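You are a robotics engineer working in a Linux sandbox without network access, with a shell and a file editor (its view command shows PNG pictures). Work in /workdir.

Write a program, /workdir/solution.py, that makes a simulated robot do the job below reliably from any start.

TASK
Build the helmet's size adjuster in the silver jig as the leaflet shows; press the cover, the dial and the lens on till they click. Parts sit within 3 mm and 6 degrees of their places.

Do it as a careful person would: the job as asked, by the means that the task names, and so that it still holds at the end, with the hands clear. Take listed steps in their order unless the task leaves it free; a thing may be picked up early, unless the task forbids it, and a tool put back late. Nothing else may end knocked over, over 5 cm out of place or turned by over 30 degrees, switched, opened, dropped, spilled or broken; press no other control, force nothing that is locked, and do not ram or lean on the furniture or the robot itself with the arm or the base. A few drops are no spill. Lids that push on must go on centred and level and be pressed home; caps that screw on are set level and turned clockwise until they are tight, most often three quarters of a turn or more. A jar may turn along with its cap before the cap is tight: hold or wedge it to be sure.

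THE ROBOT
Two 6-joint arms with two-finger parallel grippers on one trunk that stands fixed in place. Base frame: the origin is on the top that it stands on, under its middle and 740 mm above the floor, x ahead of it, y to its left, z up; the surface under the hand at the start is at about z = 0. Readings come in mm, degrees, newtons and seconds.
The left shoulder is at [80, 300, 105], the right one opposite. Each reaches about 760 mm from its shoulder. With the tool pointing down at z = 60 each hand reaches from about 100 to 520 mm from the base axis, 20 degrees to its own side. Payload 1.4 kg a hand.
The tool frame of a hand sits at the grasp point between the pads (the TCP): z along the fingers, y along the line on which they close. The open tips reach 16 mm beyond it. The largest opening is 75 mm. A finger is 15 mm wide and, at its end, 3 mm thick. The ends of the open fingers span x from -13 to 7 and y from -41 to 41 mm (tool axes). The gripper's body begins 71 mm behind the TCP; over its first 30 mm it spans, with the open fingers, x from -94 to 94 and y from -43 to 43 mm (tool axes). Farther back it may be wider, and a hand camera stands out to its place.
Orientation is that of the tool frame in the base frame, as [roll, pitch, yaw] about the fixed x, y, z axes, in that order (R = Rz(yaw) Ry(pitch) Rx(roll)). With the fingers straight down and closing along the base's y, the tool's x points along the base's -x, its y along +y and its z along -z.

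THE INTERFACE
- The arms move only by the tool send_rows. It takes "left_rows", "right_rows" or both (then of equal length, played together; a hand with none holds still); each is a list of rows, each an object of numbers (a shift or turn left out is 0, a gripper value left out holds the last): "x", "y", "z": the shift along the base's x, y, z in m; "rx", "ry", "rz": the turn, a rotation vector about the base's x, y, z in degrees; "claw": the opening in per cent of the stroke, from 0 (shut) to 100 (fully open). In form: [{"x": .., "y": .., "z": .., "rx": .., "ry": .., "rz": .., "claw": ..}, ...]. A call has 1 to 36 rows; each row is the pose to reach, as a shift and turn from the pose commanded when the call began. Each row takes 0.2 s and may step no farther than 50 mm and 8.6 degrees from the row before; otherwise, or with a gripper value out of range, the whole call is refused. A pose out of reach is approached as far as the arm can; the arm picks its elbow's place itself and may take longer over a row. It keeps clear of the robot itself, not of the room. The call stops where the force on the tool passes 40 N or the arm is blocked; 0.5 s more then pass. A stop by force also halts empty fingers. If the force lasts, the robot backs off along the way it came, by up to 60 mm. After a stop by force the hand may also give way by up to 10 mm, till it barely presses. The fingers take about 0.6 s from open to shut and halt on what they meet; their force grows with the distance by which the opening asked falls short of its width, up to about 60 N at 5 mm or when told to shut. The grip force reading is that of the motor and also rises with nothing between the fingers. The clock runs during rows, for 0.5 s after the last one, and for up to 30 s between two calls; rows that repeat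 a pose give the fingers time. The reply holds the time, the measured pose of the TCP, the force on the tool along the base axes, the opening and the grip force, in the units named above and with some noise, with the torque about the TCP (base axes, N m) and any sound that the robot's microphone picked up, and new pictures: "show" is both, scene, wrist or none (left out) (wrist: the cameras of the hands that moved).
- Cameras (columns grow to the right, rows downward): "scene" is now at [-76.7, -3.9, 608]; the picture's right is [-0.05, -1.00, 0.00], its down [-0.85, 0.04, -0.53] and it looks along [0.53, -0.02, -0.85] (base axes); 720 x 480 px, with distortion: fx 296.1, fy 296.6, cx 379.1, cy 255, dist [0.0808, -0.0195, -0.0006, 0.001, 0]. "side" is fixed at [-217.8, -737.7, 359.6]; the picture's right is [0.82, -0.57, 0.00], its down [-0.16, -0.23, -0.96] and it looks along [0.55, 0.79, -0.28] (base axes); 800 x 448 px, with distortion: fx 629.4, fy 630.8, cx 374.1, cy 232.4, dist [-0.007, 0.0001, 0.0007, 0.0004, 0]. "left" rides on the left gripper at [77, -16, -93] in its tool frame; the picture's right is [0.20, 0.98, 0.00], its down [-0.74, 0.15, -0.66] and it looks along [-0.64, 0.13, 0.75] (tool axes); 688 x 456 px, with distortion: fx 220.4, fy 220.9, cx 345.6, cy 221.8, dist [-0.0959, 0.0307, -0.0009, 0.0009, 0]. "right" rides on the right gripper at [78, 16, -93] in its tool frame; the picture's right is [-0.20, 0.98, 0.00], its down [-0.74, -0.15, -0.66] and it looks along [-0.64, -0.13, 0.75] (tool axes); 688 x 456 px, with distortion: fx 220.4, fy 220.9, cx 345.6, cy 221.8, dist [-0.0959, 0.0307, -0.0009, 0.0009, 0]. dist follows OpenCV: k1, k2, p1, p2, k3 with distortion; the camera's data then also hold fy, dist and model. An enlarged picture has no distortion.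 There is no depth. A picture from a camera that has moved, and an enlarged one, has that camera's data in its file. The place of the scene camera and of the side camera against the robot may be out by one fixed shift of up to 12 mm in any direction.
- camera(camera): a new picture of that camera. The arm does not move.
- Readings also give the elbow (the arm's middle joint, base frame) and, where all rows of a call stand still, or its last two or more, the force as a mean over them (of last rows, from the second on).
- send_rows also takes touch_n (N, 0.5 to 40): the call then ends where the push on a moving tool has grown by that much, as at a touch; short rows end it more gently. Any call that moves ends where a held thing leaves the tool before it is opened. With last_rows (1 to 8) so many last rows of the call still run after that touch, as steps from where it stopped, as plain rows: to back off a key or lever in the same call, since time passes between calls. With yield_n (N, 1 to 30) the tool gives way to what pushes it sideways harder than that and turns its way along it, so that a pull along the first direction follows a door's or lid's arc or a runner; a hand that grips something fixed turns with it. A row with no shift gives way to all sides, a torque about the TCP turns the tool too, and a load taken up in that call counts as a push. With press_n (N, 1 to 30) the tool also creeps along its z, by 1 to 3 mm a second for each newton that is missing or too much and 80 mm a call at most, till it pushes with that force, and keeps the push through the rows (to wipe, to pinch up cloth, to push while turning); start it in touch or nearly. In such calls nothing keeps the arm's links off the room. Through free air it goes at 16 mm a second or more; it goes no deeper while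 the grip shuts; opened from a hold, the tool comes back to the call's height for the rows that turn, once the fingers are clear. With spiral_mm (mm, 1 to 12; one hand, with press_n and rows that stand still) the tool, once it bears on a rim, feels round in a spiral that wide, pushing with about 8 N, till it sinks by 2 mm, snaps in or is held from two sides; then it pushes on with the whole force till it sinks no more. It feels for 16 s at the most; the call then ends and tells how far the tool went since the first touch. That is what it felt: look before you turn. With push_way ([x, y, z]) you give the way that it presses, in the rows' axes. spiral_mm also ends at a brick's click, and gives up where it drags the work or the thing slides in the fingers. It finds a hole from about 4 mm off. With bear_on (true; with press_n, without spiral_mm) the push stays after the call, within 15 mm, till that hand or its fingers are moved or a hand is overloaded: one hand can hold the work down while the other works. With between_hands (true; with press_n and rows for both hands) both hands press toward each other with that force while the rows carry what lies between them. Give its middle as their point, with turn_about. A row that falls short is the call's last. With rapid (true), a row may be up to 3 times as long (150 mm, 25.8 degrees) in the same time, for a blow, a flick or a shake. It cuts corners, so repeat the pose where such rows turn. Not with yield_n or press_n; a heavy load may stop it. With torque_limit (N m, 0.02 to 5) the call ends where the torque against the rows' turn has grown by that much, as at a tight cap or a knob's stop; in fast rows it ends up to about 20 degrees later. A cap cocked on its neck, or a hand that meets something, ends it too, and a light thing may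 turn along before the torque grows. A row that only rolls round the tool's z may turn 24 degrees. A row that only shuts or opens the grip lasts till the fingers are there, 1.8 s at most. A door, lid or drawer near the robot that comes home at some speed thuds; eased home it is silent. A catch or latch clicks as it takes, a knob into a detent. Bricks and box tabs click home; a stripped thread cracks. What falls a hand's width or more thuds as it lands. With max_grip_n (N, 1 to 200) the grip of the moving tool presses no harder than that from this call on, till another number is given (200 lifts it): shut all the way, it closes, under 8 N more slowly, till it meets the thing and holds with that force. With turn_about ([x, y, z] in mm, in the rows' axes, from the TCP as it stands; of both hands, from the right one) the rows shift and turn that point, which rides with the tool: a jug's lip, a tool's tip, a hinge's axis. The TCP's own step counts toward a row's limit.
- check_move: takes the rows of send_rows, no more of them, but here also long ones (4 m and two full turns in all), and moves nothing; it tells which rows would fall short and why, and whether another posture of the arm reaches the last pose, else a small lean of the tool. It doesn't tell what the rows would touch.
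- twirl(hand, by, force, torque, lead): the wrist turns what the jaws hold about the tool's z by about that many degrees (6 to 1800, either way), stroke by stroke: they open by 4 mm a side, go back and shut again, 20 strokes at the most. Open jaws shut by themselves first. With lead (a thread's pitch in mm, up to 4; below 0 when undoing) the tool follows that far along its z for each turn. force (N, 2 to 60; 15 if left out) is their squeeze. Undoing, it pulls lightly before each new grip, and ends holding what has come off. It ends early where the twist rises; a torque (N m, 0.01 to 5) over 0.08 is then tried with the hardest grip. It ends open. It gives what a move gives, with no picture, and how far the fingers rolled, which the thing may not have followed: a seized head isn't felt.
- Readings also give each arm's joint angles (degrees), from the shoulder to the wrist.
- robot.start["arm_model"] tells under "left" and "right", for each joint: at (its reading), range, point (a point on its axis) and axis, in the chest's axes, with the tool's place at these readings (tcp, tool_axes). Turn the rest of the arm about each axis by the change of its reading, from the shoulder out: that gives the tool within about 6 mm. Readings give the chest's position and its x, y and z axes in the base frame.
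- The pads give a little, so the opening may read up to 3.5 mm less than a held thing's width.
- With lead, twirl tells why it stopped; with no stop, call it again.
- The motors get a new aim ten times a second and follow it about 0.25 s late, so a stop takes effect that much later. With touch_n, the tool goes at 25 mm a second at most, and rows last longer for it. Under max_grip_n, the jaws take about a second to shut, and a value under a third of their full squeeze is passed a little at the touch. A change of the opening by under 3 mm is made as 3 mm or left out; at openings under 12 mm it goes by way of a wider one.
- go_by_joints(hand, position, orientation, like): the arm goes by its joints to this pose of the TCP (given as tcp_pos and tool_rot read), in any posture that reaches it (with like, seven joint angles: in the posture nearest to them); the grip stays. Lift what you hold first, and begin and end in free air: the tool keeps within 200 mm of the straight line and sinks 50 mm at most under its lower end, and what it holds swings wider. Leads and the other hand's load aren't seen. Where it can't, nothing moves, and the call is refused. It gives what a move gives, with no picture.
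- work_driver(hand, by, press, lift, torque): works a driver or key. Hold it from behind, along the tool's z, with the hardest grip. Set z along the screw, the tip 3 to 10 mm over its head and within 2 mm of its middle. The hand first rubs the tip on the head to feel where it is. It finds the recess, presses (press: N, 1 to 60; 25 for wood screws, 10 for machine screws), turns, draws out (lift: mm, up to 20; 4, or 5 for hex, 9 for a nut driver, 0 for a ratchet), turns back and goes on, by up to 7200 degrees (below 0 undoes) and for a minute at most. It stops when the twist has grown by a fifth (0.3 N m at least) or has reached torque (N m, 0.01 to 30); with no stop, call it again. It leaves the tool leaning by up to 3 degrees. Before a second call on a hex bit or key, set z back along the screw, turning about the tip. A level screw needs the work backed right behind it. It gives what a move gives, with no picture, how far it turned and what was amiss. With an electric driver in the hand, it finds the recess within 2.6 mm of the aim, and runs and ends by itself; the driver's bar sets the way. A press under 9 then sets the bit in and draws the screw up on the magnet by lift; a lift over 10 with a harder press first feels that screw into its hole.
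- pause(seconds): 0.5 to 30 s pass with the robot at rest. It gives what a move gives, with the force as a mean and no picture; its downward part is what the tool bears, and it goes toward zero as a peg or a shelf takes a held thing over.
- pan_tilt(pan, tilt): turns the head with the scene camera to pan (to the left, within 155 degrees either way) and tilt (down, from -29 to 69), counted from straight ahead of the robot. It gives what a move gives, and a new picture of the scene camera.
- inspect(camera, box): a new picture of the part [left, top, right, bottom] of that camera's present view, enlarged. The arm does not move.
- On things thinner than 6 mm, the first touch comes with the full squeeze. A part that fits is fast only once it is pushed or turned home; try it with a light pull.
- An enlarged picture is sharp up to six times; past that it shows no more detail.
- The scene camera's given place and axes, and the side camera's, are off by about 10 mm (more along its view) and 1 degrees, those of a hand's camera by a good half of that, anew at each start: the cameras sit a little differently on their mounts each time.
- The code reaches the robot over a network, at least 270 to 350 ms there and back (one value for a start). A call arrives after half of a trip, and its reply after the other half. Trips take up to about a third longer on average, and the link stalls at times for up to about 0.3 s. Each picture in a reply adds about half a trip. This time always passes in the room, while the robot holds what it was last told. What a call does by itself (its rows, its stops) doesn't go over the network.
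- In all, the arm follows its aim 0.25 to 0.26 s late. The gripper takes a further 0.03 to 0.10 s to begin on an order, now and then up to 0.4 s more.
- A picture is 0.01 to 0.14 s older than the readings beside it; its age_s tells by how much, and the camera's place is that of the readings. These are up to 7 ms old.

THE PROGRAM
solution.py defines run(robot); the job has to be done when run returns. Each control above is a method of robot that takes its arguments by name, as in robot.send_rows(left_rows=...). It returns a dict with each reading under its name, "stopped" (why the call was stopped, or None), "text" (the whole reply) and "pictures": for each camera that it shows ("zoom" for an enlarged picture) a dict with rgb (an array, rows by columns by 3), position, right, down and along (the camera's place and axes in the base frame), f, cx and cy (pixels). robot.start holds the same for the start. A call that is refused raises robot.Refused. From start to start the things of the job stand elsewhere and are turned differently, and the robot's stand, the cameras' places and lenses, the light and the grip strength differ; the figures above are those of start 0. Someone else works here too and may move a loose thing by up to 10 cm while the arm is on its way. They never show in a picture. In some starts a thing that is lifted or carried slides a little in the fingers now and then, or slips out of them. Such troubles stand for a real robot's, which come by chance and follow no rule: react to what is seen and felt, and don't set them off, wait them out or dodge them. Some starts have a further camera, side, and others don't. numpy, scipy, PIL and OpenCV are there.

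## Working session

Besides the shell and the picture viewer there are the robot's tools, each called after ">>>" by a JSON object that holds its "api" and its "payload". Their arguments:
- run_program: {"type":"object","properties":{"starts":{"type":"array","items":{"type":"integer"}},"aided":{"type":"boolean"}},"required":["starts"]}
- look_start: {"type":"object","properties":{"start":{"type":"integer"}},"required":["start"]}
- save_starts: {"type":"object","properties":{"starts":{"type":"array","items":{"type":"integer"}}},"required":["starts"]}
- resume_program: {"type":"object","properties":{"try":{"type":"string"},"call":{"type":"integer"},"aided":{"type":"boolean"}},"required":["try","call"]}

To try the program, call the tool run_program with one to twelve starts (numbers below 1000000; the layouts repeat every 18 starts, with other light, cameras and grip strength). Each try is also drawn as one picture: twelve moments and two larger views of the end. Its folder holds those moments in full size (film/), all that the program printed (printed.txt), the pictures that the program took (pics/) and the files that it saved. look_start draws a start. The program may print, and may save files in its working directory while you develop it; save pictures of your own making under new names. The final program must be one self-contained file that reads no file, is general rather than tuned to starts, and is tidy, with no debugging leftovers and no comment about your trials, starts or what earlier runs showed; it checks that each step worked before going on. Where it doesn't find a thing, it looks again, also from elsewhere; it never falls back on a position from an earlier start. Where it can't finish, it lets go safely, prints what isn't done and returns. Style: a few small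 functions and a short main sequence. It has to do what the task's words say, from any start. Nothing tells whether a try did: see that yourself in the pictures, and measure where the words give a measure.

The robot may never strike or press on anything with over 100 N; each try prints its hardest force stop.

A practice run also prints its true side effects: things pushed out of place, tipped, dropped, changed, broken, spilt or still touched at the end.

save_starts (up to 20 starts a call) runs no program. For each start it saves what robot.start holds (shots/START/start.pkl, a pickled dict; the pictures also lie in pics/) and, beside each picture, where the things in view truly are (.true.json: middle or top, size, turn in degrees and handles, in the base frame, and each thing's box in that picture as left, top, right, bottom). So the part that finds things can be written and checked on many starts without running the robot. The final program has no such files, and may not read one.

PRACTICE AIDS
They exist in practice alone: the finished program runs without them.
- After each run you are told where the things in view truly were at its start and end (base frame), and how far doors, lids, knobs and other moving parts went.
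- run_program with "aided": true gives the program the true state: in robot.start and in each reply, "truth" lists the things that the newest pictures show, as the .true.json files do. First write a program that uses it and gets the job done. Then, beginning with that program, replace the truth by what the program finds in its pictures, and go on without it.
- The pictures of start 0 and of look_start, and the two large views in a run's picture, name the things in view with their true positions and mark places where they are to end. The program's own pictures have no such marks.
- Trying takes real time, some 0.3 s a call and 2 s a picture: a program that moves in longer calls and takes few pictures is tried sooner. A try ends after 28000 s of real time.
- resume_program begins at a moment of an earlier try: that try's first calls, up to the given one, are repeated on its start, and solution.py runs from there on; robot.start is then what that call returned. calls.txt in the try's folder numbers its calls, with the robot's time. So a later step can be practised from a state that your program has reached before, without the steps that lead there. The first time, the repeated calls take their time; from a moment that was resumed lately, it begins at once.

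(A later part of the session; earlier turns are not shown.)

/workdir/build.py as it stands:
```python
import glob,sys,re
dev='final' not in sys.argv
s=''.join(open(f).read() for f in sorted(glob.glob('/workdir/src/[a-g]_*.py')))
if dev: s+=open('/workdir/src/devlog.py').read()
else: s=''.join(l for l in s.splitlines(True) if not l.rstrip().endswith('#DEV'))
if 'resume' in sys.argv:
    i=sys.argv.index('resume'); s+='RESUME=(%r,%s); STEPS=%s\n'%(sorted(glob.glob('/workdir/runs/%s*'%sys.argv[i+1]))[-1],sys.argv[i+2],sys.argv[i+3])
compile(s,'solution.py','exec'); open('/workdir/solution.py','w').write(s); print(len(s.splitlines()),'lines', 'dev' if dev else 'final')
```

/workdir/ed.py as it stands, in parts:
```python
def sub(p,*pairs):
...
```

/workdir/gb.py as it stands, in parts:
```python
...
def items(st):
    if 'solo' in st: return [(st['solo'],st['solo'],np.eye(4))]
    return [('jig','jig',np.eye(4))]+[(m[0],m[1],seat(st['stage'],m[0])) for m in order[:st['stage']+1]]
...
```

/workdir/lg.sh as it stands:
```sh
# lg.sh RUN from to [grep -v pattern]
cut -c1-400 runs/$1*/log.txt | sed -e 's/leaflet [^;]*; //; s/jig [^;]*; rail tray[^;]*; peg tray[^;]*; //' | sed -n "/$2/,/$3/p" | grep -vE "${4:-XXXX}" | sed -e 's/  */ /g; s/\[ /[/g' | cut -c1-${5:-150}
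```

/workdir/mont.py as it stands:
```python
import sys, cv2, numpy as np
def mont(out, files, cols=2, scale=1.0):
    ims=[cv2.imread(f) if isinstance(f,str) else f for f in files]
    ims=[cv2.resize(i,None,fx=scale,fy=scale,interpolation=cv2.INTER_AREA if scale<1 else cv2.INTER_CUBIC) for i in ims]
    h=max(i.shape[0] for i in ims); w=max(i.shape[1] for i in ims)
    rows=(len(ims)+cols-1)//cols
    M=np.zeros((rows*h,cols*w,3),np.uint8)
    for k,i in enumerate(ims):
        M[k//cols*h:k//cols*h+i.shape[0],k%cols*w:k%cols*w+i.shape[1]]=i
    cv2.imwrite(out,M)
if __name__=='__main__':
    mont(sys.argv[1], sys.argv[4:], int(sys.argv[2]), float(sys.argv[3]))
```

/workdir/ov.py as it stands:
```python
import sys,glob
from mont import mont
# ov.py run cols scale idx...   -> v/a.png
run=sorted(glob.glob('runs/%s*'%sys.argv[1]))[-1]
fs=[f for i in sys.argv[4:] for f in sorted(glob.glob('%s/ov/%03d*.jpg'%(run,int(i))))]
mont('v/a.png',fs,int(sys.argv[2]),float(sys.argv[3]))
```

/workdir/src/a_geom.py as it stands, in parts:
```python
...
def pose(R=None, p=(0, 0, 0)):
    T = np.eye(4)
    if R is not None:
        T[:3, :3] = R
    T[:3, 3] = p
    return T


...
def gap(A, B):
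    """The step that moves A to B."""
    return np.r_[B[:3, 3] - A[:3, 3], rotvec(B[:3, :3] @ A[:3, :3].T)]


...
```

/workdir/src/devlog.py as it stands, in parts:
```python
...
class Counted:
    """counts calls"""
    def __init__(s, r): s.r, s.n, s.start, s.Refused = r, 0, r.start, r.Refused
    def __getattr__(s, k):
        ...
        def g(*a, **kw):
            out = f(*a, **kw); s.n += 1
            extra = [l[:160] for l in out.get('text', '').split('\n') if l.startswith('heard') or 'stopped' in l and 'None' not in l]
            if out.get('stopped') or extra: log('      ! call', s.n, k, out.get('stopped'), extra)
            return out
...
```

```bash
cd /workdir && bash lg.sh 014_start56 "== left band" "== pinion" "XXXX" 170 | head -120
```

```text
== left band t=105
 snapshot call 54
 plan left band left cost 26 tilt 8 lean 9 room 8.4 [8.0 443.4 78.4 8.5 0.2 8.5]
 go room 30 [-0.3 -2.0 8.3 0.1 -0.9 0.1] F [-0.1, -0.7, 0.7] open 22.8
 #13 left band rough 0.84 [-11.9 10.1 -2.7 0.6 0.5 -0.3] at [405.6 352.3 0.2] tilt 2
 plan left band left cost 24 tilt 8 lean 9 room 5.3 [9.2 434.4 75.2 8.9 1.1 7.2]
 go room 27 [-0.2 -1.2 -5.2 -0.5 0.8 0.4] F [2.2, -0.2, 0.3] open 22.8
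 #14 left band rough 0.85 [-0.4 -0.1 0.7 -1.0 -0.1 -0.0] at [405.2 352.2 0.9] tilt 1
 #15 left band fine 0.82 [0.1 -1.0 -0.2 -0.8 -0.2 0.0] at [405.3 351.2 0.7] tilt 1
 grasp [0.6 0.3 0.7 0.2 -0.4 -0.1] F [-1.7, 0.4, -0.9] open 22.8
 shut F [1.7, 0.2, -0.3] open 12.9
 #16 left band held 0.82 [-0.4 0.1 0.1 0.3 -0.0 -0.1] at [404.7 351.4 26.0] tilt 1
 seating 14 None
 go room 41 [0.9 1.4 7.5 0.3 -0.7 0.2] F [0.8, -0.5, 0.7] open 12.9
 #17 left band held 0.80 [0.0 0.0 -0.0 -0.1 1.1 -0.0] at [341.1 110.3 46.0] tilt 1
 #18 jig 0.61 [-4.1 1.6 -1.5 -0.0 -0.4 -0.2] at [336.0 61.5 -1.5] tilt 0
 probe [0.0 0.0 0.0]
 #19 left band held 0.83 [-0.0 0.0 -0.1 -0.0 0.8 -0.0] at [340.2 110.1 28.2] tilt 1
 #20 jig 0.64 [0.2 0.2 -0.1 0.0 -0.1 0.1] at [340.4 60.2 -0.1] tilt 0
 ready [-0.3 -0.2 14.0 -0.3 0.3 0.0] F [0.3, 0.5, 0.2] open 12.9
 down 9 [0.3 -0.2 10.4 -0.3 -0.2 -0.0] F [0.6, 0.0, 0.6] open 12.9
 down 4 [0.5 -0.3 5.2 -0.1 -0.3 -0.1] F [-0.9, 0.1, -0.2] open 12.9
 down 0 [0.5 -0.3 0.1 0.0 0.1 -0.2] F [-0.5, 0.8, 0.3] open 12.9
 press [0.3 -1.3 -0.9 -0.1 -0.0 -0.1] F [0.1, 1.5, 7.8] open 12.9
 open F [-0.6, -0.2, 0.9] open 22.8
 #21 jig 0.66 [0.6 1.1 -0.2 -0.1 0.1 0.1] at [340.8 61.0 -0.2] tilt 0
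 #22 left band seated 0.83 [0.0 -0.8 -0.2 0.0 -0.0 -0.1] at [340.2 109.5 14.5] tilt 0
== right band t=155
 snapshot call 86
 go room 25 [5.1 0.2 0.4 0.1 -0.5 -0.2] F [0.4, 0.3, 0.1] open 74.2
 #23 scout right band 2.1 (array([148.3, 417.0, -0.1]), 2)
 #24 right band rough 0.72 [0.0 0.3 -1.0 1.6 0.8 -0.2] at [148.3 417.3 -1.0] tilt 4
 plan cover left cost 4 tilt 0 lean 0 room 6.0 [66.2 246.5 80.2 0.3 0.0 22.2]
 go room 32 [-2.3 0.9 3.3 0.1 -0.1 -0.1] F [0.5, 1.0, 0.6] open 49.2
 #25 cover rough 0.90 [-18.8 8.6 0.0 0.3 1.1 -0.1] at [138.9 489.2 -0.4] tilt 1
 plan cover left cost 5 tilt 0 lean 1 room 5.5 [70.2 248.0 80.3 0.4 1.2 18.2]
 go room 33 [0.2 1.6 -0.6 -0.2 -0.3 0.5] F [0.1, 0.1, 0.4] open 49.2
 #26 cover rough 0.91 [-1.2 -0.2 -0.3 -0.2 -0.7 -0.1] at [137.7 489.0 -0.7] tilt 1
 #27 cover fine 0.95 [0.1 -0.1 0.2 0.1 0.4 0.0] at [137.8 488.9 -0.5] tilt 1
 grasp [0.6 -0.2 -0.5 0.2 0.2 0.1] F [0.0, -0.1, 0.5] open 49.2
 shut F [0.1, -0.1, 0.4] open 38.3
 #28 cover held 0.95 [0.4 -0.2 0.2 0.0 0.2 -0.2] at [136.5 487.1 23.8] tilt 1
 seating 3 None
 spot [280.0 390.0 0.0] -160 0
 go room 24 [0.7 1.8 3.4 0.3 -0.2 0.2] F [-2.8, -1.4, -1.2] open 38.3
 touch [0.2 1.1 -1.3 0.4 -0.2 -0.1] F [0.1, 0.6, 4.2] open 38.3
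 open F [0.0, -0.4, 0.4] open 49.2
 snapshot call 109
 plan right band left cost 22 tilt 8 lean 9 room 7.1 [46.1 226.8 74.8 7.7 4.1 -4.1]
 go room 38 [0.5 -1.5 3.4 0.0 -0.6 -0.1] F [0.7, 0.2, 0.3] open 23.1
 #29 right band rough 0.74 [-0.1 -2.0 0.5 -2.1 -0.4 -0.1] at [148.2 415.2 -0.5] tilt 2
 #30 right band fine 0.74 [0.9 0.2 0.1 -0.8 -0.8 0.2] at [149.1 415.4 -0.4] tilt 1
 grasp [0.8 0.5 -0.0 0.3 0.2 -0.0] F [-0.4, 0.4, 0.0] open 23.1
 shut F [0.6, -0.3, 0.5] open 12.9
 #31 right band held 0.73 [-0.0 -0.2 0.5 0.2 1.1 -0.1] at [147.3 414.8 25.2] tilt 3
 seating 18 None
 go room 21 [-0.2 0.1 4.9 -0.9 0.4 0.1] F [-1.3, 1.9, -0.8] open 12.9
 #32 right band held 0.79 [0.1 -1.2 -2.2 -6.2 0.9 0.0] at [341.2 8.0 44.2] tilt 6
 #33 jig 0.60 [1.1 -4.9 3.6 0.3 0.1 -0.2] at [341.2 55.1 3.6] tilt 0
 probe [0.0 0.0 0.0]
 #34 right band held 0.81 [-0.0 0.1 0.1 0.1 -1.3 -0.1] at [338.7 10.8 25.0] tilt 2
 #35 jig 0.65 [-0.8 -0.1 0.4 0.1 0.1 -0.0] at [339.4 59.8 0.4] tilt 0
 ready [-1.3 4.2 6.6 -0.2 -1.4 -0.2] F [0.7, -1.8, -0.7] open 12.9
 down 5 [-0.9 1.5 7.5 -0.9 -1.3 -0.1] F [-0.2, 1.6, -1.0] open 12.9
 down 0 [-1.5 3.0 5.4 -0.5 -0.9 -0.5] F [-4.3, 6.8, -2.4] open 12.9
 press [-1.2 3.1 4.4 -0.9 -1.2 -0.5] F [0.4, -0.8, 4.7] open 12.9
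 probe [0.0 0.0 0.0]
 #36 right band held 0.84 [0.1 0.0 -0.1 -0.2 -0.5 -0.0] at [339.2 12.6 23.0] tilt 2
 #37 jig 0.64 [0.7 1.1 -0.8 -0.1 -0.1 0.2] at [340.9 61.0 -0.8] tilt 0
 ready [-2.3 3.5 6.2 -1.0 -0.8 -0.3] F [-3.8, 5.5, -1.4] open 12.9
 down 5 [-2.2 3.6 6.8 -1.1 -0.7 -0.3] F [1.6, -3.6, 1.3] open 12.9
 down 0 [-1.6 3.3 6.0 -0.8 -1.1 0.0] F [-2.1, 2.7, 1.2] open 12.9
 press [-1.4 2.9 5.3 -1.0 -1.3 -0.1] F [1.8, -3.2, 6.3] open 12.9
 probe [1.2 0.0 0.0]
 #38 right band held 0.83 [0.0 0.0 -0.0 0.1 -0.2 -0.0] at [339.0 11.5 22.5] tilt 1
 #39 jig 0.65 [-0.2 -0.0 -0.6 0.1 0.2 0.0] at [340.0 59.9 -0.6] tilt 0
 ready [-2.5 1.8 5.3 -1.6 -1.0 -0.1] F [2.6, -4.9, 2.6] open 12.9
 down 5 [-2.3 1.8 5.0 -1.6 -1.1 -0.2] F [2.2, -4.6, 3.2] open 12.9
 down 0 [-2.1 1.9 5.1 -1.4 -1.0 -0.3] F [-1.5, 0.0, 1.4] open 12.9
 press [-1.6 1.4 4.0 -1.7 -1.2 -0.3] F [3.2, -4.8, 6.2] open 12.9
 probe [-0.6 1.0 0.0]
 #40 right band held 0.86 [-0.0 -0.1 -0.1 -0.3 -0.2 0.0] at [339.7 11.0 21.7] tilt 2
 #41 jig 0.59 [0.3 0.3 0.3 0.1 -0.1 -0.0] at [340.5 60.2 0.3] tilt 0
 ready [-0.2 0.2 3.8 -2.3 -1.4 -0.2] F [2.8, -3.2, 3.5] open 12.9
 down 5 [-0.1 0.5 3.7 -2.4 -1.5 -0.2] F [2.8, -5.9, 4.1] open 12.9
 press [-0.7 0.3 3.1 -2.6 -1.8 -0.3] F [2.0, -4.4, 5.4] open 12.9
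 probe [-0.6 -1.0 0.0]
 #42 right band held 0.86 [0.0 -0.0 -0.1 -0.2 0.0 -0.0] at [338.7 11.6 21.3] tilt 3
 #43 jig 0.59 [-0.0 0.1 0.4 -0.1 -0.3 -0.1] at [340.1 60.0 0.4] tilt 0
 ready [-2.2 6.8 4.8 -1.7 -1.1 -0.6] F [2.0, -1.3, 1.3] open 12.9
 down 5 [-2.2 6.8 4.8 -1.7 -1.1 -0.6] F [1.8, -2.2, 2.4] open 12.9
 down 0 [-3.5 9.0 5.3 -0.9 -0.9 -0.7] F [-0.7, 1.6, -0.4] open 12.9
 press [-3.3 9.0 4.8 -1.0 -1.0 -0.8] F [2.2, -2.8, 5.6] open 12.9
 probe [0.6 1.0 0.0]
 #44 right band held 0.82 [-0.1 -0.1 0.1 -0.2 -0.1 -0.1] at [332.9 21.7 21.6] tilt 0
 #45 jig 0.52 [-2.2 -1.3 -0.5 0.1 1.1 0.5] at [337.9 58.6 -0.5] tilt 1
 #46 right band held 0.78 [-0.0 0.0 -0.0 0.1 -1.1 -0.1] at [336.2 22.7 22.1] tilt 3
 #47 jig 0.61 [0.3 -0.3 -0.0 -0.1 0.2 -0.4] at [340.4 59.7 -0.0] tilt 0
 ready [-1.0 11.7 2.4 -0.4 -2.4 0.0] F [-4.9, 10.1, -2.6] open 12.9
 down 5 [-0.9 11.6 2.5 -0.4 -2.5 -0.0] F [-1.0, 5.5, -0.8] open 12.9
 down 0 [-0.7 11.5 1.9 -0.6 -2.2 -0.1] F [-1.9, 7.4, -1.0] open 12.9
 press [-2.4 11.2 -0.9 -0.7 -2.3 -0.3] F [2.7, -1.1, 5.0] open 12.9
 open F [1.8, -1.1, 2.0] open 23.1
 #48 jig 0.64 [0.2 -0.2 0.6 0.1 -0.2 -0.1] at [340.3 59.8 0.6] tilt 0
 #49 right band seated 0.63 [-1.3 0.5 -0.0 0.1 -0.0 -0.5] at [338.8 10.0 17.3] tilt 0
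== pinion t=340
```

```bash
cd /workdir && python ov.py 014_start56 3 0.62 31 32 34 36 38 42 44 46 49
```

```text
(no output)
```

View /workdir/v/a.png

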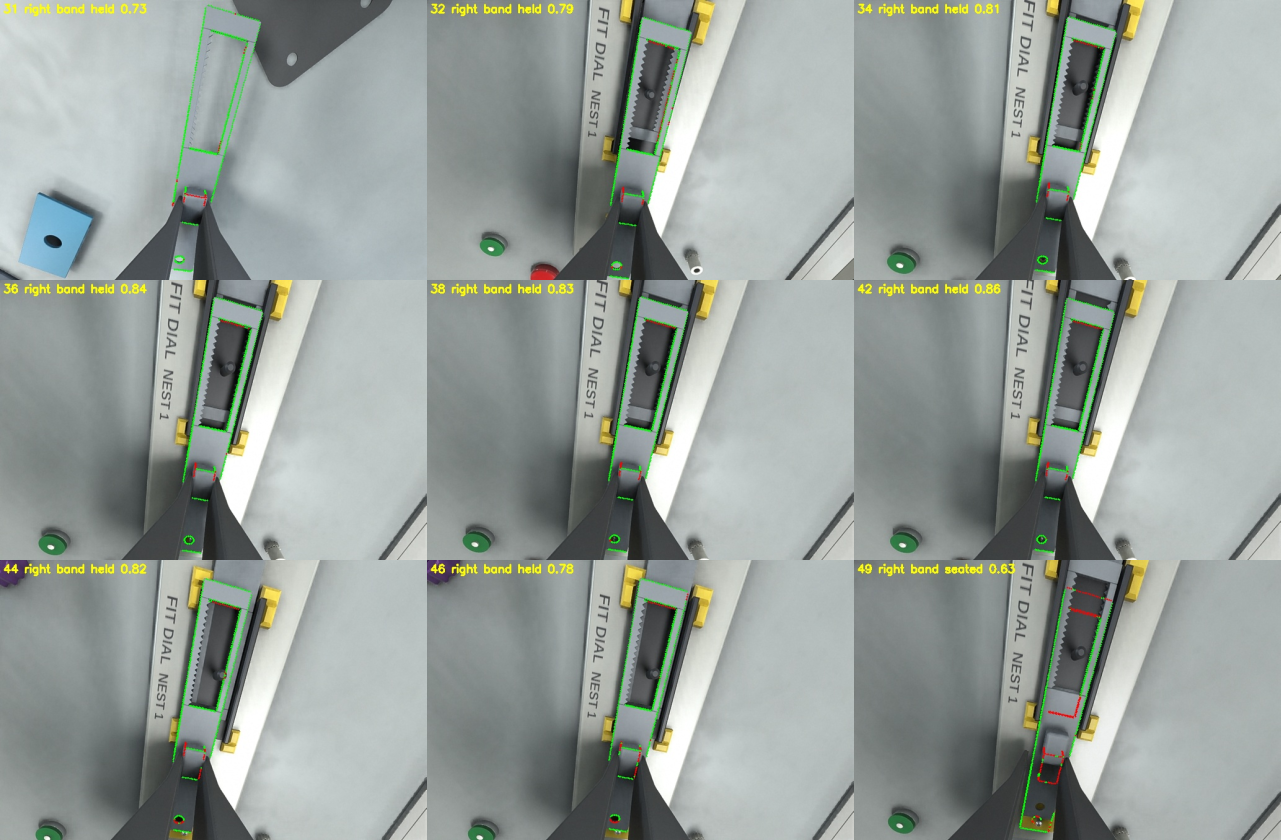

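```bash
cd /workdir && ls runs/014_start56*; sed -n 118,175p runs/014_start56*/calls.txt | cut -c1-260
```

```text
calls.txt
film
film.png
log.txt
ov
pics
printed.txt
solution.py
118 209.2 s inspect
119 216.0 s send_rows
120 217.3 s send_rows
121 217.7 s inspect
122 219.8 s send_rows
123 221.0 s send_rows
124 222.3 s send_rows
125 223.3 s send_rows
126 223.7 s inspect
127 225.4 s send_rows
128 226.5 s send_rows
129 227.6 s send_rows
130 228.6 s send_rows
131 229.7 s send_rows
132 230.7 s send_rows
133 232.0 s send_rows
134 234.4 s send_rows
135 235.9 s send_rows
136 237.3 s send_rows
137 238.7 s send_rows
138 239.7 s send_rows
139 240.8 s send_rows
140 241.9 s send_rows
141 243.0 s send_rows
142 243.4 s inspect
143 245.1 s send_rows
144 246.2 s send_rows
145 247.2 s send_rows
146 248.3 s send_rows
147 249.3 s send_rows
148 250.4 s send_rows
149 251.7 s send_rows
150 254.1 s send_rows
151 255.6 s send_rows
152 256.9 s send_rows
153 257.9 s send_rows
154 258.9 s send_rows
155 260.0 s send_rows
156 261.1 s send_rows
157 261.4 s inspect
158 263.1 s send_rows
159 264.2 s send_rows
160 265.2 s send_rows
161 266.3 s send_rows
162 267.4 s send_rows
163 268.4 s send_rows
164 269.7 s send_rows
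165 272.1 s send_rows
166 273.6 s send_rows
167 275.0 s send_rows
168 276.3 s send_rows
169 277.4 s send_rows
170 278.5 s send_rows
171 279.5 s send_rows
172 280.6 s send_rows
173 280.9 s inspect
174 282.6 s send_rows
175 283.6 s send_rows
```

```bash
cd /workdir && cat ed.py && python - <<'E'
from ed import sub
sub('src/devlog.py',("""            extra = [l[:160]""","""            if k == 'send_rows':
                side = 'left' if 'left_rows' in kw else 'right'; rows = kw[side + '_rows']; r = rows[-1]
                step = np.array([1000 * r['x'], 1000 * r['y'], 1000 * r['z'], r['rx'], r['ry'], r['rz']])
                now = pose(Rotation.from_euler('xyz', out[side + '_tool_rot'], degrees=True).as_matrix(), out[side + '_tcp_pos'])
                went = gap(s.last[side], now) if side in s.last else step * 0
                s.last[side] = now
                with open('trace.txt', 'a') as t: print(s.n, side[0], len(rows), 'ask', step, 'went', went, 'at', now[:3, 3], 'F', out[side + '_ft_force'], 'M', out[side + '_wrist_torque'], 'J', out[side + '_joint angles'], 'op', out[side + '_opening'], {a: b for a, b in kw.items() if 'rows' not in a} or '', file=t)
            extra = [l[:160]"""),("s.r, s.n, s.start, s.Refused = r, 0, r.start, r.Refused","s.r, s.n, s.start, s.Refused, s.last = r, 0, r.start, r.Refused, {}"))
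E
python build.py resume 014_start56 109 1; ls runs | tail -20
```

```text
def sub(p,*pairs):
    s=open(p).read()
    for a,b in pairs:
        if isinstance(a,tuple):
            i=s.index(a[0]); j=s.index(a[1],i) if a[1] else len(s); s=s[:i]+b+s[j:]
        else:
            assert s.count(a)==1,(p,a,s.count(a)); s=s.replace(a,b)
    open(p,'w').write(s)
1597 lines dev
010_start34
010_start35
011_start39
012_start39
013_start36
013_start38
013_start40
013_start47
014_start37
014_start41
014_start42
014_start43
014_start44
014_start45
014_start46
014_start49
014_start51
014_start52
014_start56
014_start65
```

>>> {"api": "resume_program", "payload": {"try": "014_start56", "call": 109}}

```text
start 56: the program ran to its end; ended at 492 s after 215 calls; force stops 0; side effects: none; picture: runs/015_start56/film.png
truly, at the start (base frame, mm): adjuster housing middle [451.0, 122.0, 13.0], turned 73.0 degrees; toothed band middle [416.0, 341.0, 11.0], turned -164.0 degrees; toothed band middle [162.0, 407.0, 7.0], turned -138.0 degrees; pinion middle [420.0, -70.0, 12.0], turned -129.0 degrees; ratchet ring middle [407.0, -180.0, 10.0], turned -94.0 degrees; brass spacer middle [405.0, -280.0, 17.0], turned -90.0 degrees; lamp board middle [225.0, -91.0, 5.0], turned 4.0 degrees; adjuster cover middle [157.0, 479.0, 5.0], turned -92.0 degrees; ribbed dial middle [212.0, 98.0, 10.0], turned -41.0 degrees; lamp lens middle [272.0, -126.0, 6.0], turned -172.0 degrees; leaflet middle [634.0, 78.0, 133.0], turned -88.0 degrees
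truly, at the end (base frame, mm): adjuster housing middle [340.0, 60.0, 25.0], turned 90.0 degrees; toothed band middle [341.0, 111.0, 22.0], turned -90.0 degrees; toothed band middle [341.0, 9.0, 25.0], turned 90.0 degrees; pinion middle [420.0, -70.0, 12.0], turned -129.0 degrees; ratchet ring middle [407.0, -180.0, 10.0], turned -94.0 degrees; brass spacer middle [405.0, -280.0, 17.0], turned -90.0 degrees; lamp board middle [225.0, -91.0, 5.0], turned 4.0 degrees; adjuster cover middle [287.0, 383.0, 5.0], turned -160.0 degrees; ribbed dial middle [212.0, 98.0, 10.0], turned -41.0 degrees; lamp lens middle [272.0, -126.0, 6.0], turned -172.0 degrees; leaflet middle [634.0, 78.0, 133.0], turned -88.0 degrees
Trying again, as the right band doesn't sit right.
```

```bash
cd /workdir && bash lg.sh 015_start56 "== right band" "== pinion" "XXXX" 150 | head -70; sed -e 's/  */ /g; s/\[ /[/g' runs/015_start56/trace.txt | cut -c1-260 | sed -n 6,32p
```

```text
== right band
 snapshot call 110
 plan right band left cost 22 tilt 8 lean 9 room 7.1 [46.1 226.8 74.8 7.7 4.1 -4.1]
 go room 38 [1.0 -0.3 2.9 0.1 -0.7 0.1] F [1.5, -0.5, 1.5] open 23.1
 #1 right band rough 0.74 [-0.2 -1.6 0.3 -2.1 -0.4 -0.1] at [148.1 415.7 -0.8] tilt 2
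 #2 right band fine 0.73 [0.3 -0.7 0.2 -0.7 -0.4 0.2] at [148.4 414.9 -0.6] tilt 2
 grasp [0.1 0.1 -0.0 0.1 -0.3 -0.1] F [-0.4, -1.0, 0.8] open 23.1
 shut F [-1.3, 0.0, 0.0] open 12.9
 #3 right band held 0.73 [0.7 0.3 0.7 0.4 0.5 -0.1] at [148.3 414.8 24.1] tilt 2
 seating 18 None
 go room 21 [-1.4 0.2 5.6 -0.4 0.3 0.4] F [-1.1, 2.1, -0.3] open 12.9
 #4 right band held 0.77 [0.1 -1.7 -2.4 -7.7 -2.0 0.2] at [340.3 7.3 42.8] tilt 8
 #5 jig 0.64 [2.1 -3.3 3.0 0.5 0.1 -0.1] at [342.3 56.6 3.0] tilt 0
 probe [0.0 0.0 0.0]
 #6 right band held 0.82 [0.0 0.1 -0.1 -0.2 -1.0 -0.0] at [342.0 13.0 28.9] tilt 5
 #7 jig 0.61 [-1.2 -0.9 0.6 -0.2 0.2 0.0] at [339.0 59.0 0.6] tilt 0
 #8 right band held 0.80 [0.1 0.0 -0.0 0.0 -0.2 0.0] at [342.0 13.7 27.2] tilt 5
 #9 jig 0.62 [-0.7 -0.7 -0.4 -0.1 0.0 -0.2] at [339.5 59.2 -0.4] tilt 0
 ready [1.5 7.8 8.5 -2.8 -3.3 -0.5] F [1.5, -0.7, 3.1] open 12.9
 down 5 [1.2 7.6 8.3 -2.8 -3.2 -0.5] F [0.0, 0.2, 1.8] open 12.9
 down 0 [0.5 8.4 6.6 -2.5 -3.1 -0.4] F [-3.2, 4.7, -0.1] open 12.9
 press [-0.5 8.9 3.0 -2.5 -2.8 -0.2] F [1.7, -1.7, 6.5] open 12.9
 probe [0.0 0.0 0.0]
 #10 right band held 0.80 [0.0 -0.1 0.0 0.0 -0.2 0.1] at [340.1 17.6 21.5] tilt 4
 #11 jig 0.54 [-0.5 -0.2 -0.4 0.7 1.0 0.2] at [339.6 59.7 -0.4] tilt 1
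 ready [-1.7 8.0 4.2 -3.1 -3.6 -0.3] F [0.2, -0.4, 2.1] open 12.9
 down 5 [-2.2 7.6 4.0 -3.1 -3.5 -0.2] F [-1.1, 3.7, 1.9] open 12.9
 down 0 [-0.7 8.5 3.7 -3.2 -3.5 -0.1] F [-4.5, 7.1, -0.5] open 12.9
 press [-1.3 7.8 3.5 -3.3 -3.5 -0.1] F [2.5, -2.8, 5.5] open 12.9
 probe [1.2 0.0 0.0]
 #12 right band held 0.82 [0.1 -0.0 -0.2 -0.0 -0.4 -0.1] at [338.5 17.8 21.0] tilt 5
 #13 jig 0.60 [0.0 -0.0 -0.4 -0.1 -0.8 -0.2] at [340.2 59.9 -0.4] tilt 1
 ready [-3.0 8.9 4.7 -3.0 -3.2 -0.4] F [5.5, -7.0, 3.7] open 12.9
 down 5 [-3.2 9.0 4.2 -3.0 -3.1 -0.4] F [2.7, -2.0, 2.6] open 12.9
 down 0 [-3.5 8.7 4.0 -2.9 -2.9 -0.4] F [0.0, 1.2, 2.5] open 12.9
 press [-3.0 8.9 3.6 -3.0 -3.0 -0.4] F [3.4, -3.6, 7.5] open 12.9
 probe [-0.6 1.0 0.0]
 #14 right band held 0.82 [-0.0 -0.0 -0.0 -0.1 0.2 -0.0] at [337.9 19.1 21.4] tilt 4
 #15 jig 0.56 [-0.6 -0.3 -0.2 -0.3 -0.4 -0.2] at [339.5 59.6 -0.2] tilt 0
 ready [-0.7 8.8 4.1 -2.6 -2.3 -0.5] F [1.2, -0.3, 1.4] open 12.9
 down 5 [-1.0 8.6 3.7 -2.6 -2.3 -0.5] F [-0.5, 4.1, 1.9] open 12.9
 down 0 [-0.8 8.5 3.9 -2.7 -2.3 -0.5] F [3.5, -1.9, 2.9] open 12.9
 press [-0.8 9.2 3.4 -2.9 -2.7 -0.6] F [2.8, -3.7, 5.5] open 12.9
 probe [-0.6 -1.0 0.0]
 #16 right band held 0.83 [-0.0 -0.0 0.0 -0.2 -0.1 0.0] at [338.5 20.0 21.4] tilt 4
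 #17 jig 0.55 [-0.3 -0.3 0.0 -0.2 -0.3 -0.0] at [339.9 59.6 0.0] tilt 0
 ready [-0.7 11.5 3.8 -2.5 -2.1 -0.6] F [0.7, 1.6, 2.1] open 12.9
 down 5 [-0.7 11.4 4.0 -2.5 -2.1 -0.6] F [3.0, -0.4, 2.9] open 12.9
 down 0 [-0.7 11.4 3.8 -2.5 -2.1 -0.6] F [3.2, -1.4, 4.5] open 12.9
 press [-0.7 11.3 3.6 -2.5 -2.1 -0.6] F [5.2, -4.2, 7.2] open 12.9
 probe [0.6 1.0 0.0]
 #18 right band held 0.84 [0.1 -0.1 -0.0 -0.1 -0.2 0.0] at [338.8 19.9 21.1] tilt 4
 #19 jig 0.54 [-0.2 -0.4 0.1 -0.0 0.4 0.0] at [339.9 59.5 0.1] tilt 0
 ready [-1.6 10.1 3.6 -2.7 -2.9 -0.7] F [1.8, -1.0, 2.8] open 12.9
 down 5 [-1.7 10.0 3.7 -2.7 -3.0 -0.7] F [4.3, -2.0, 3.7] open 12.9
 down 0 [-1.8 10.0 3.4 -2.7 -3.0 -0.7] F [4.9, -1.2, 4.9] open 12.9
 press [-1.7 10.0 3.5 -2.6 -3.0 -0.7] F [5.9, -4.4, 5.4] open 12.9
 probe [-1.2 0.0 0.0]
 #20 right band held 0.84 [0.0 0.0 -0.0 -0.1 0.3 -0.0] at [338.9 20.8 20.9] tilt 4
 #21 jig 0.54 [-0.0 0.2 -0.1 0.1 0.2 0.1] at [340.1 60.1 -0.1] tilt 0
 ready [-0.1 11.0 3.6 -2.9 -3.1 -1.0] F [3.5, -1.1, 2.9] open 12.9
 down 5 [-0.2 10.9 3.6 -2.9 -3.1 -1.0] F [5.0, -1.4, 4.2] open 12.9
 press [-0.2 10.9 3.3 -2.9 -3.2 -1.0] F [6.2, -3.3, 6.3] open 12.9
 probe [0.6 -1.0 0.0]
 #22 right band held 0.83 [0.0 -0.0 -0.0 -0.0 -0.1 -0.0] at [338.3 20.4 20.6] tilt 5
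 #23 jig 0.54 [-0.7 -0.6 -0.3 -0.0 0.2 -0.0] at [339.5 59.3 -0.3] tilt 0
 ready [-2.0 12.4 3.8 -2.7 -3.5 -1.1] F [2.7, 2.7, 2.1] open 12.9
 down 5 [-2.0 12.4 3.8 -2.7 -3.5 -1.1] F [3.5, -0.2, 2.2] open 12.9
 down 0 [-2.1 12.3 3.7 -2.7 -3.5 -1.1] F [4.4, -0.8, 4.4] open 12.9
 press [-2.1 12.3 3.5 -2.7 -3.5 -1.1] F [6.8, -3.5, 5.3] open 12.9
118 l 3 ask [0.0 0.0 28.0 0.0 -0.0 0.0] went [-0.6 0.1 24.3 -0.2 0.2 -0.0] at [163.4 427.3 43.7] F [0.2, -0.9, -0.5] M [0.0, -0.02, 0.05] J [-46.3, -5.2, 0.0, 129.9, 61.1, 92.9, -6.4] op 12.9 
120 l 25 ask [173.3 -441.7 24.8 -0.3 -0.5 -131.6] went [171.9 -441.5 30.3 -0.8 -0.9 -131.2] at [335.3 -14.2 74.0] F [-1.1, 2.1, -0.3] M [-0.04, -0.01, 0.03] J [54.3, 46.7, 0.0, 51.9, 84.4, 94.7, -37.1] op 12.9 
121 l 2 ask [1.5 -0.1 -5.5 0.0 -0.0 0.0] went [1.5 -1.5 -4.1 -0.1 0.0 -0.1] at [336.8 -15.7 69.9] F [-0.7, 0.9, 0.4] M [0.0, 0.05, 0.02] J [54.2, 47.0, 0.0, 52.2, 83.6, 94.7, -37.2] op 12.9 
122 l 2 ask [0.0 1.4 -1.4 0.0 -0.0 0.0] went [0.2 0.9 -2.9 0.1 0.1 -0.1] at [337.0 -14.8 67.0] F [0.1, 0.7, -0.7] M [-0.04, -0.01, 0.03] J [54.2, 47.0, 0.0, 52.8, 83.2, 94.7, -37.4] op 12.9 
124 l 3 ask [2.0 -4.9 -14.5 8.6 1.5 -0.3] went [4.9 -2.4 -9.5 3.2 -0.1 -0.1] at [341.9 -17.2 57.5] F [-1.6, 1.9, -1.0] M [-0.06, -0.02, -0.02] J [54.5, 52.2, 0.0, 46.6, 86.8, 96.5, -37.0] op 12.9 
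125 l 2 ask [-2.9 -2.5 -5.0 5.4 1.6 -0.1] went [-0.5 0.2 -1.5 0.3 0.1 0.0] at [341.4 -17.0 56.0] F [-0.2, -0.9, 0.4] M [0.02, -0.02, 0.02] J [54.6, 52.3, 0.0, 46.7, 86.8, 96.7, -36.9] op 12.9 
126 l 2 ask [-2.4 -2.7 -3.5 5.1 1.5 -0.1] went [-0.8 0.5 -0.5 0.3 -0.1 -0.1] at [340.6 -16.5 55.5] F [0.2, 0.1, 0.3] M [-0.04, 0.0, -0.03] J [54.7, 52.3, 0.0, 47.0, 86.8, 96.9, -36.9] op 12.9 
127 l 2 ask [-1.6 -3.2 -3.0 4.8 1.6 -0.0] went [-0.1 1.8 -1.0 0.7 -0.1 -0.1] at [340.5 -14.7 54.5] F [3.8, -6.5, 3.2] M [0.12, -0.01, -0.05] J [54.8, 52.3, 0.0, 47.4, 86.8, 97.4, -36.9] op 12.9 
129 l 2 ask [-2.1 -5.9 -1.3 4.2 2.9 0.1] went [-1.1 -0.6 -0.6 0.0 0.1 -0.2] at [339.4 -15.3 53.9] F [-0.7, 1.3, 0.8] M [-0.04, -0.06, -0.01] J [54.9, 52.3, 0.0, 47.5, 86.8, 97.4, -36.9] op 12.9 
130 l 2 ask [-1.0 -5.3 -0.7 4.2 2.8 0.3] went [-0.1 0.0 -0.1 0.0 0.0 0.0] at [339.3 -15.3 53.8] F [0.8, -0.6, 1.2] M [0.03, -0.03, 0.01] J [54.9, 52.3, 0.0, 47.5, 86.8, 97.4, -36.9] op 12.9 
131 l 2 ask [-0.9 -5.3 -0.6 4.2 2.8 0.3] went [0.0 0.0 -0.2 0.1 -0.1 -0.0] at [339.3 -15.3 53.6] F [-0.3, 0.6, 0.4] M [-0.01, -0.03, 0.03] J [55.0, 52.4, 0.0, 47.5, 86.8, 97.5, -36.9] op 12.9 
132 l 2 ask [-0.9 -5.3 -0.4 4.1 2.9 0.3] went [-0.1 0.3 -0.2 0.2 -0.0 -0.1] at [339.2 -15.0 53.4] F [0.2, -1.1, 2.2] M [0.06, -0.03, 0.0] J [55.0, 52.4, 0.0, 47.6, 86.8, 97.6, -36.9] op 12.9 
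134 l 2 ask [-1.7 -6.2 -1.5 3.9 3.2 0.2] went [-0.8 1.5 -0.8 0.4 0.1 0.0] at [338.4 -13.5 52.6] F [1.3, -2.7, 2.7] M [0.09, -0.05, -0.04] J [55.1, 52.3, 0.0, 47.9, 86.9, 97.8, -36.9] op 12.9 
135 l 2 ask [-0.9 -7.7 -0.7 3.4 3.1 0.2] went [-1.0 1.8 -0.7 0.4 0.2 -0.1] at [337.4 -11.7 51.9] F [1.3, -2.4, 2.4] M [0.11, -0.03, -0.03] J [55.1, 52.2, 0.0, 48.5, 86.9, 97.9, -36.9] op 12.9 
136 l 2 ask [0.1 -9.5 -0.0 3.0 2.9 0.3] went [0.0 0.1 -0.1 0.0 0.0 0.0] at [337.4 -11.6 51.8] F [1.0, -1.1, 1.8] M [0.11, 0.01, -0.04] J [55.1, 52.2, 0.0, 48.6, 86.9, 97.9, -36.9] op 12.9 
137 l 2 ask [0.1 -9.6 0.1 3.0 2.9 0.3] went [0.8 -0.9 -0.5 0.1 -0.2 -0.0] at [338.2 -12.5 51.3] F [-3.7, 5.1, -0.3] M [0.02, -0.12, 0.0] J [55.1, 52.4, 0.0, 48.2, 86.9, 98.1, -36.8] op 12.9 
138 l 2 ask [-0.7 -8.7 0.6 3.0 3.1 0.3] went [-0.2 0.1 0.0 0.1 -0.1 -0.1] at [338.0 -12.4 51.3] F [1.5, -0.7, 3.1] M [0.12, -0.09, -0.04] J [55.2, 52.4, 0.0, 48.3, 86.9, 98.2, -36.8] op 12.9 
139 l 3 ask [-0.5 -8.8 -4.7 2.9 3.2 0.4] went [-0.3 -0.2 -0.2 0.0 0.1 0.0] at [337.7 -12.6 51.1] F [0.0, 0.2, 1.8] M [0.08, -0.09, 0.0] J [55.2, 52.5, 0.0, 48.3, 86.9, 98.2, -36.8] op 12.9 
140 l 4 ask [-0.2 -8.6 -9.8 2.9 3.1 0.4] went [-0.6 0.7 -1.8 0.3 0.1 0.1] at [337.1 -11.9 49.3] F [-3.2, 4.7, -0.1] M [-0.03, -0.18, 0.07] J [55.2, 52.6, 0.0, 48.5, 86.9, 98.2, -36.6] op 12.9 
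141 l 8 ask [0.0 0.0 0.0 0.0 0.0 0.0] went [-0.8 0.6 -3.7 0.0 0.3 0.2] at [336.3 -11.3 45.6] F [1.7, -1.7, 6.5] M [-0.28, 0.02, 0.0] J [55.2, 52.5, 0.0, 49.7, 86.0, 98.0, -36.6] op 12.9 {'press_n': 6, 'push_way': [0, 0, -1]}
142 l 3 ask [0.0 0.0 4.5 0.0 0.0 0.0] went [0.0 0.4 0.2 0.0 0.0 0.0] at [336.3 -10.9 45.8] F [0.5, 0.5, 3.2] M [-0.2, -0.03, 0.0] J [55.2, 52.5, 0.0, 49.7, 86.1, 98.0, -36.6] op 12.9 
143 l 3 ask [0.0 0.0 2.2 0.0 0.0 0.0] went [-0.2 -0.2 0.2 0.2 0.1 0.0] at [336.1 -11.1 46.0] F [-1.8, 1.8, 1.0] M [-0.1, -0.04, 0.01] J [55.2, 52.7, 0.0, 49.2, 86.5, 98.0, -36.6] op 12.9 
144 l 2 ask [0.0 -0.0 5.0 0.0 0.0 0.0] went [0.6 -0.9 0.9 -0.1 -0.1 -0.0] at [336.7 -12.0 46.9] F [-1.5, 2.5, -1.0] M [0.01, -0.09, -0.01] J [55.2, 53.0, 0.0, 48.5, 86.8, 98.0, -36.6] op 12.9 
145 l 2 ask [0.8 -9.2 6.0 2.4 2.7 0.1] went [0.0 0.0 -0.1 0.0 0.0 0.0] at [336.7 -12.0 46.8] F [-1.7, 2.8, 0.0] M [0.0, -0.1, -0.01] J [55.2, 53.0, 0.0, 48.4, 86.8, 98.0, -36.6] op 12.9 
146 l 2 ask [0.8 -9.2 6.1 2.4 2.7 0.1] went [0.0 0.0 0.0 0.0 0.0 0.0] at [336.7 -12.0 46.8] F [-1.0, 1.9, -0.6] M [-0.03, -0.08, 0.01] J [55.2, 53.0, 0.0, 48.4, 86.8, 98.0, -36.6] op 12.9 
147 l 2 ask [0.8 -9.2 6.1 2.4 2.7 0.1] went [0.0 -0.1 0.0 0.0 0.0 0.0] at [336.7 -12.1 46.8] F [-1.8, 1.6, -0.9] M [-0.03, -0.06, 0.02] J [55.2, 53.0, 0.0, 48.4, 86.8, 98.0, -36.6] op 12.9 
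148 l 2 ask [0.8 -9.1 6.1 2.4 2.7 0.1] went [0.0 0.0 0.0 0.0 0.0 0.0] at [336.7 -12.1 46.8] F [-1.0, 2.4, -0.1] M [-0.01, -0.09, 0.01] J [55.2, 53.0, 0.0, 48.4, 86.8, 98.0, -36.6] op 12.9 
```

```bash
cd /workdir && bash lg.sh 014_start65 "#1 " "== left" "XXXX" 210 | head -70
```

```text
 #1 search housing 3.2 (518,191,-0 t0); left band 2.6 (186,156,9 t6); right band 2.5 (182,-151,6 t5); pinion 0.9 (296,-317,10 t100); cover 5.5 (196,257,-0 t0); ratchet ring 5.6 (353,-386,10 t24); spacer 1.6 (35
 go room 79 [-1.2 -3.5 -0.4 0.0 -0.6 0.3] F [-0.8, 0.0, -0.9] open 75.0
 go room 63 [-3.8 0.7 2.2 0.1 -0.5 -0.5] F [-1.5, 0.5, -0.8] open 75.0
 #2 search housing 3.2 (518,191,-0 t0); left band 2.6 (186,156,9 t6); right band 2.5 (182,-151,6 t5); pinion 0.9 (296,-317,10 t100); cover 5.5 (196,257,-0 t0); ratchet ring 5.6 (353,-386,10 t24); spacer 1.6 (35
== housing t=44
 snapshot call 17
 plan housing left cost 137 tilt 16 lean 16 room -10.3 [-12.4 472.1 86.9 0.3 -16.0 -90.1]
 go room 63 [1.2 -2.9 -2.7 0.6 -0.1 0.5] F [0.1, -0.5, -1.0] open 75.0
 go room 52 [-3.2 1.7 1.5 0.3 0.1 -0.2] F [-1.9, 3.6, -1.5] open 75.0
 #3 jig 0.36 [5.4 -24.2 8.2 -1.1 -8.0 1.3] at [296.0 -114.2 8.2] tilt 8
 error left [5.3 0.5 -4.4 5.7 -5.7 -7.0]
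 go room 22 [2.3 2.3 5.2 0.0 -0.5 0.1] F [2.6, 0.1, 3.2] open 42.9
 #4 housing rough 0.65 [-9.1 24.3 8.2 -4.3 2.5 0.0] at [509.4 215.4 8.2] tilt 5
 plan housing left cost 23 tilt 8 lean 13 room 7.7 [-11.0 463.4 94.3 2.2 -12.6 -91.6]
 go room 34 [-1.0 -2.2 -6.1 -0.4 0.6 -0.4] F [-9.1, 2.8, -1.4] open 43.0
 #5 housing rough 0.66 [-1.4 1.4 0.4 0.1 0.2 0.4] at [508.0 216.8 8.5] tilt 5
 #6 housing fine 0.65 [0.7 -2.1 0.3 -0.3 -0.6 -0.2] at [508.6 214.7 8.8] tilt 5
 grasp [-0.1 -0.0 -0.1 -0.1 -0.5 0.1] F [1.9, 0.5, 1.7] open 43.0
 shut F [-0.4, 1.0, 1.4] open 3.4
TROUBLE the fingers missed the housing
 go room 26 [-0.5 2.1 -2.9 0.4 -0.4 -0.5] F [-0.7, 0.1, 0.3] open 11.4
 #7 search housing 3.3 (515,191,0 t0); left band 2.6 (182,-151,5 t5); right band 2.5 (188,158,4 t5); pinion 0.9 (296,-318,10 t100); cover 5.5 (196,257,-0 t0); ratchet ring 5.5 (353,-386,10 t24); spacer 1.8 (356
 snapshot call 44
 plan housing left cost 54 tilt 16 lean 16 room 5.5 [-12.5 468.8 86.9 0.4 -15.9 -90.6]
 go room 24 [0.5 -1.4 1.3 0.1 -0.3 0.6] F [-6.1, 1.2, -1.0] open 42.4
 #8 housing rough 0.66 [-9.0 25.0 7.8 -4.5 2.6 0.3] at [506.3 216.3 7.8] tilt 5
 plan housing left cost 15 tilt 0 lean 5 room 10.1 [-3.3 465.6 83.7 2.5 -4.4 80.4]
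 go room 24 [-1.8 -1.6 -5.8 -0.5 0.5 -0.4] F [-4.2, 0.1, -2.1] open 42.4
 #9 housing rough 0.65 [-4.2 -0.2 6.6 -0.4 1.6 0.2] at [502.1 216.1 14.4] tilt 6
 #10 housing fine 0.70 [-0.3 -0.1 -0.3 0.1 0.3 -0.1] at [501.8 215.9 14.1] tilt 6
 grasp [-0.5 0.7 -0.6 0.3 0.1 0.2] F [0.1, -0.3, 0.1] open 42.4
 shut F [2.5, 0.0, 0.0] open 3.4
TROUBLE the fingers missed the housing
 go room 29 [-2.7 2.6 -3.8 0.0 0.1 -0.1] F [-0.8, 2.9, 1.1] open 11.4
 #11 search housing 3.3 (515,191,0 t0); left band 2.6 (185,156,10 t6); right band 2.6 (182,-151,5 t5); pinion 0.9 (296,-318,10 t100); cover 5.4 (196,257,-0 t0); ratchet ring 5.6 (353,-386,10 t24); spacer 1.8 (3
 snapshot call 64
 plan housing left cost 54 tilt 16 lean 16 room 5.8 [-12.6 468.3 86.9 0.3 -15.9 -90.4]
 go room 24 [3.5 -2.4 3.2 -0.1 -0.9 0.2] F [-1.4, 0.3, -0.1] open 42.4
 #12 housing rough 0.37 [-9.8 23.0 7.3 -8.9 5.1 2.0] at [505.0 213.9 7.4] tilt 10
TROUBLE the housing isn't where it seemed to be
 go room 56 [-1.7 2.9 -2.8 0.9 -1.2 -0.5] F [-0.6, 1.1, -0.4] open 50.4
 #13 search housing 1.6 (515,191,0 t0); left band 2.6 (182,-151,5 t5); right band 2.6 (185,156,10 t5); pinion 0.9 (296,-317,10 t100); cover 5.4 (196,257,-0 t0); ratchet ring 5.6 (353,-386,10 t24); spacer 1.7 (3
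 snapshot call 75
 plan housing left cost 54 tilt 16 lean 16 room 5.7 [-12.6 468.3 86.9 0.3 -15.9 -90.4]
 go room 24 [-0.9 0.9 2.3 0.3 -0.7 0.9] F [2.4, -1.6, 1.5] open 42.4
 #14 housing rough 0.68 [-8.1 26.1 8.0 -4.4 2.5 0.4] at [506.6 217.0 8.0] tilt 5
 plan housing left cost 40 tilt 0 lean 5 room 9.6 [-14.1 459.6 91.2 1.5 -4.8 -88.4]
 go room 32 [-0.9 -1.6 -4.3 -0.2 1.1 -0.2] F [1.4, -1.3, 0.6] open 42.4
 #15 housing rough 0.67 [-3.6 -3.4 -0.9 0.4 0.9 -0.3] at [503.0 213.6 7.1] tilt 5
 #16 housing fine 0.63 [2.0 2.6 0.0 -0.2 0.1 0.2] at [505.0 216.2 7.1] tilt 5
 grasp [-1.1 -0.5 -3.6 -0.4 -0.0 -0.3] F [-1.4, 0.2, -0.1] open 42.4
 shut F [1.0, -0.3, 1.5] open 3.4
TROUBLE the fingers missed the housing
 go room 23 [1.2 3.3 3.0 -0.0 0.3 -0.3] F [-1.1, 4.1, 0.5] open 11.4
 #17 search housing 1.7 (513,192,0 t0); left band 2.6 (185,156,11 t6); right band 2.5 (182,-151,6 t5); pinion 1.0 (296,-317,10 t100); cover 5.5 (196,257,-0 t0); ratchet ring 5.6 (353,-386,10 t24); spacer 1.8 (3
 snapshot call 97
 plan housing left cost 39 tilt 0 lean 0 room 4.4 [-8.0 467.6 80.5 0.1 0.1 85.0]
 go room 29 [-2.7 -4.3 1.3 -0.1 0.2 0.0] F [1.3, 0.4, 0.3] open 42.4
 #18 housing rough 0.40 [-15.3 26.2 1.7 -10.7 5.9 -0.7] at [497.5 218.5 1.8] tilt 12
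TROUBLE the housing isn't where it seemed to be
 go room 47 [-1.6 1.4 -4.2 -0.3 0.1 -0.1] F [0.4, 2.2, 1.6] open 50.4
 #19 search housing 0.8 (513,192,0 t0); left band 2.6 (185,156,9 t5); right band 2.6 (182,-151,5 t5); pinion 0.9 (296,-318,10 t100); cover 5.5 (196,257,-0 t0); ratchet ring 5.5 (353,-386,10 t24); spacer 1.6 (35
 go room 80 [0.7 1.0 2.5 -0.0 -0.6 0.4] F [-0.9, 0.1, 0.7] open 50.4
 go room 62 [2.5 -0.7 2.8 0.3 -0.6 -0.4] F [-1.6, -0.5, -1.5] open 75.0
 #20 search housing 0.9 (513,192,0 t0); left band 2.6 (185,156,9 t5); right band 2.6 (182,-151,5 t5); pinion 0.9 (296,-318,10 t100); cover 5.5 (196,257,-0 t0); ratchet ring 5.5 (353,-386,10 t24); spacer 1.6 (35
 snapshot call 116
 go room 64 [-2.0 0.2 -1.1 0.6 0.0 0.3] F [-0.4, -0.7, 0.2] open 75.0
 go room 74 [-0.9 -0.2 -0.9 0.2 0.4 0.1] F [-2.7, 1.0, -0.9] open 74.4
 #21 scout housing 2.6 (array([499.2, 207.3, -0.3]), 1)
 #22 housing rough 0.62 [13.5 0.8 -13.2 0.1 -2.0 0.7] at [512.7 208.1 -13.5] tilt 1
```

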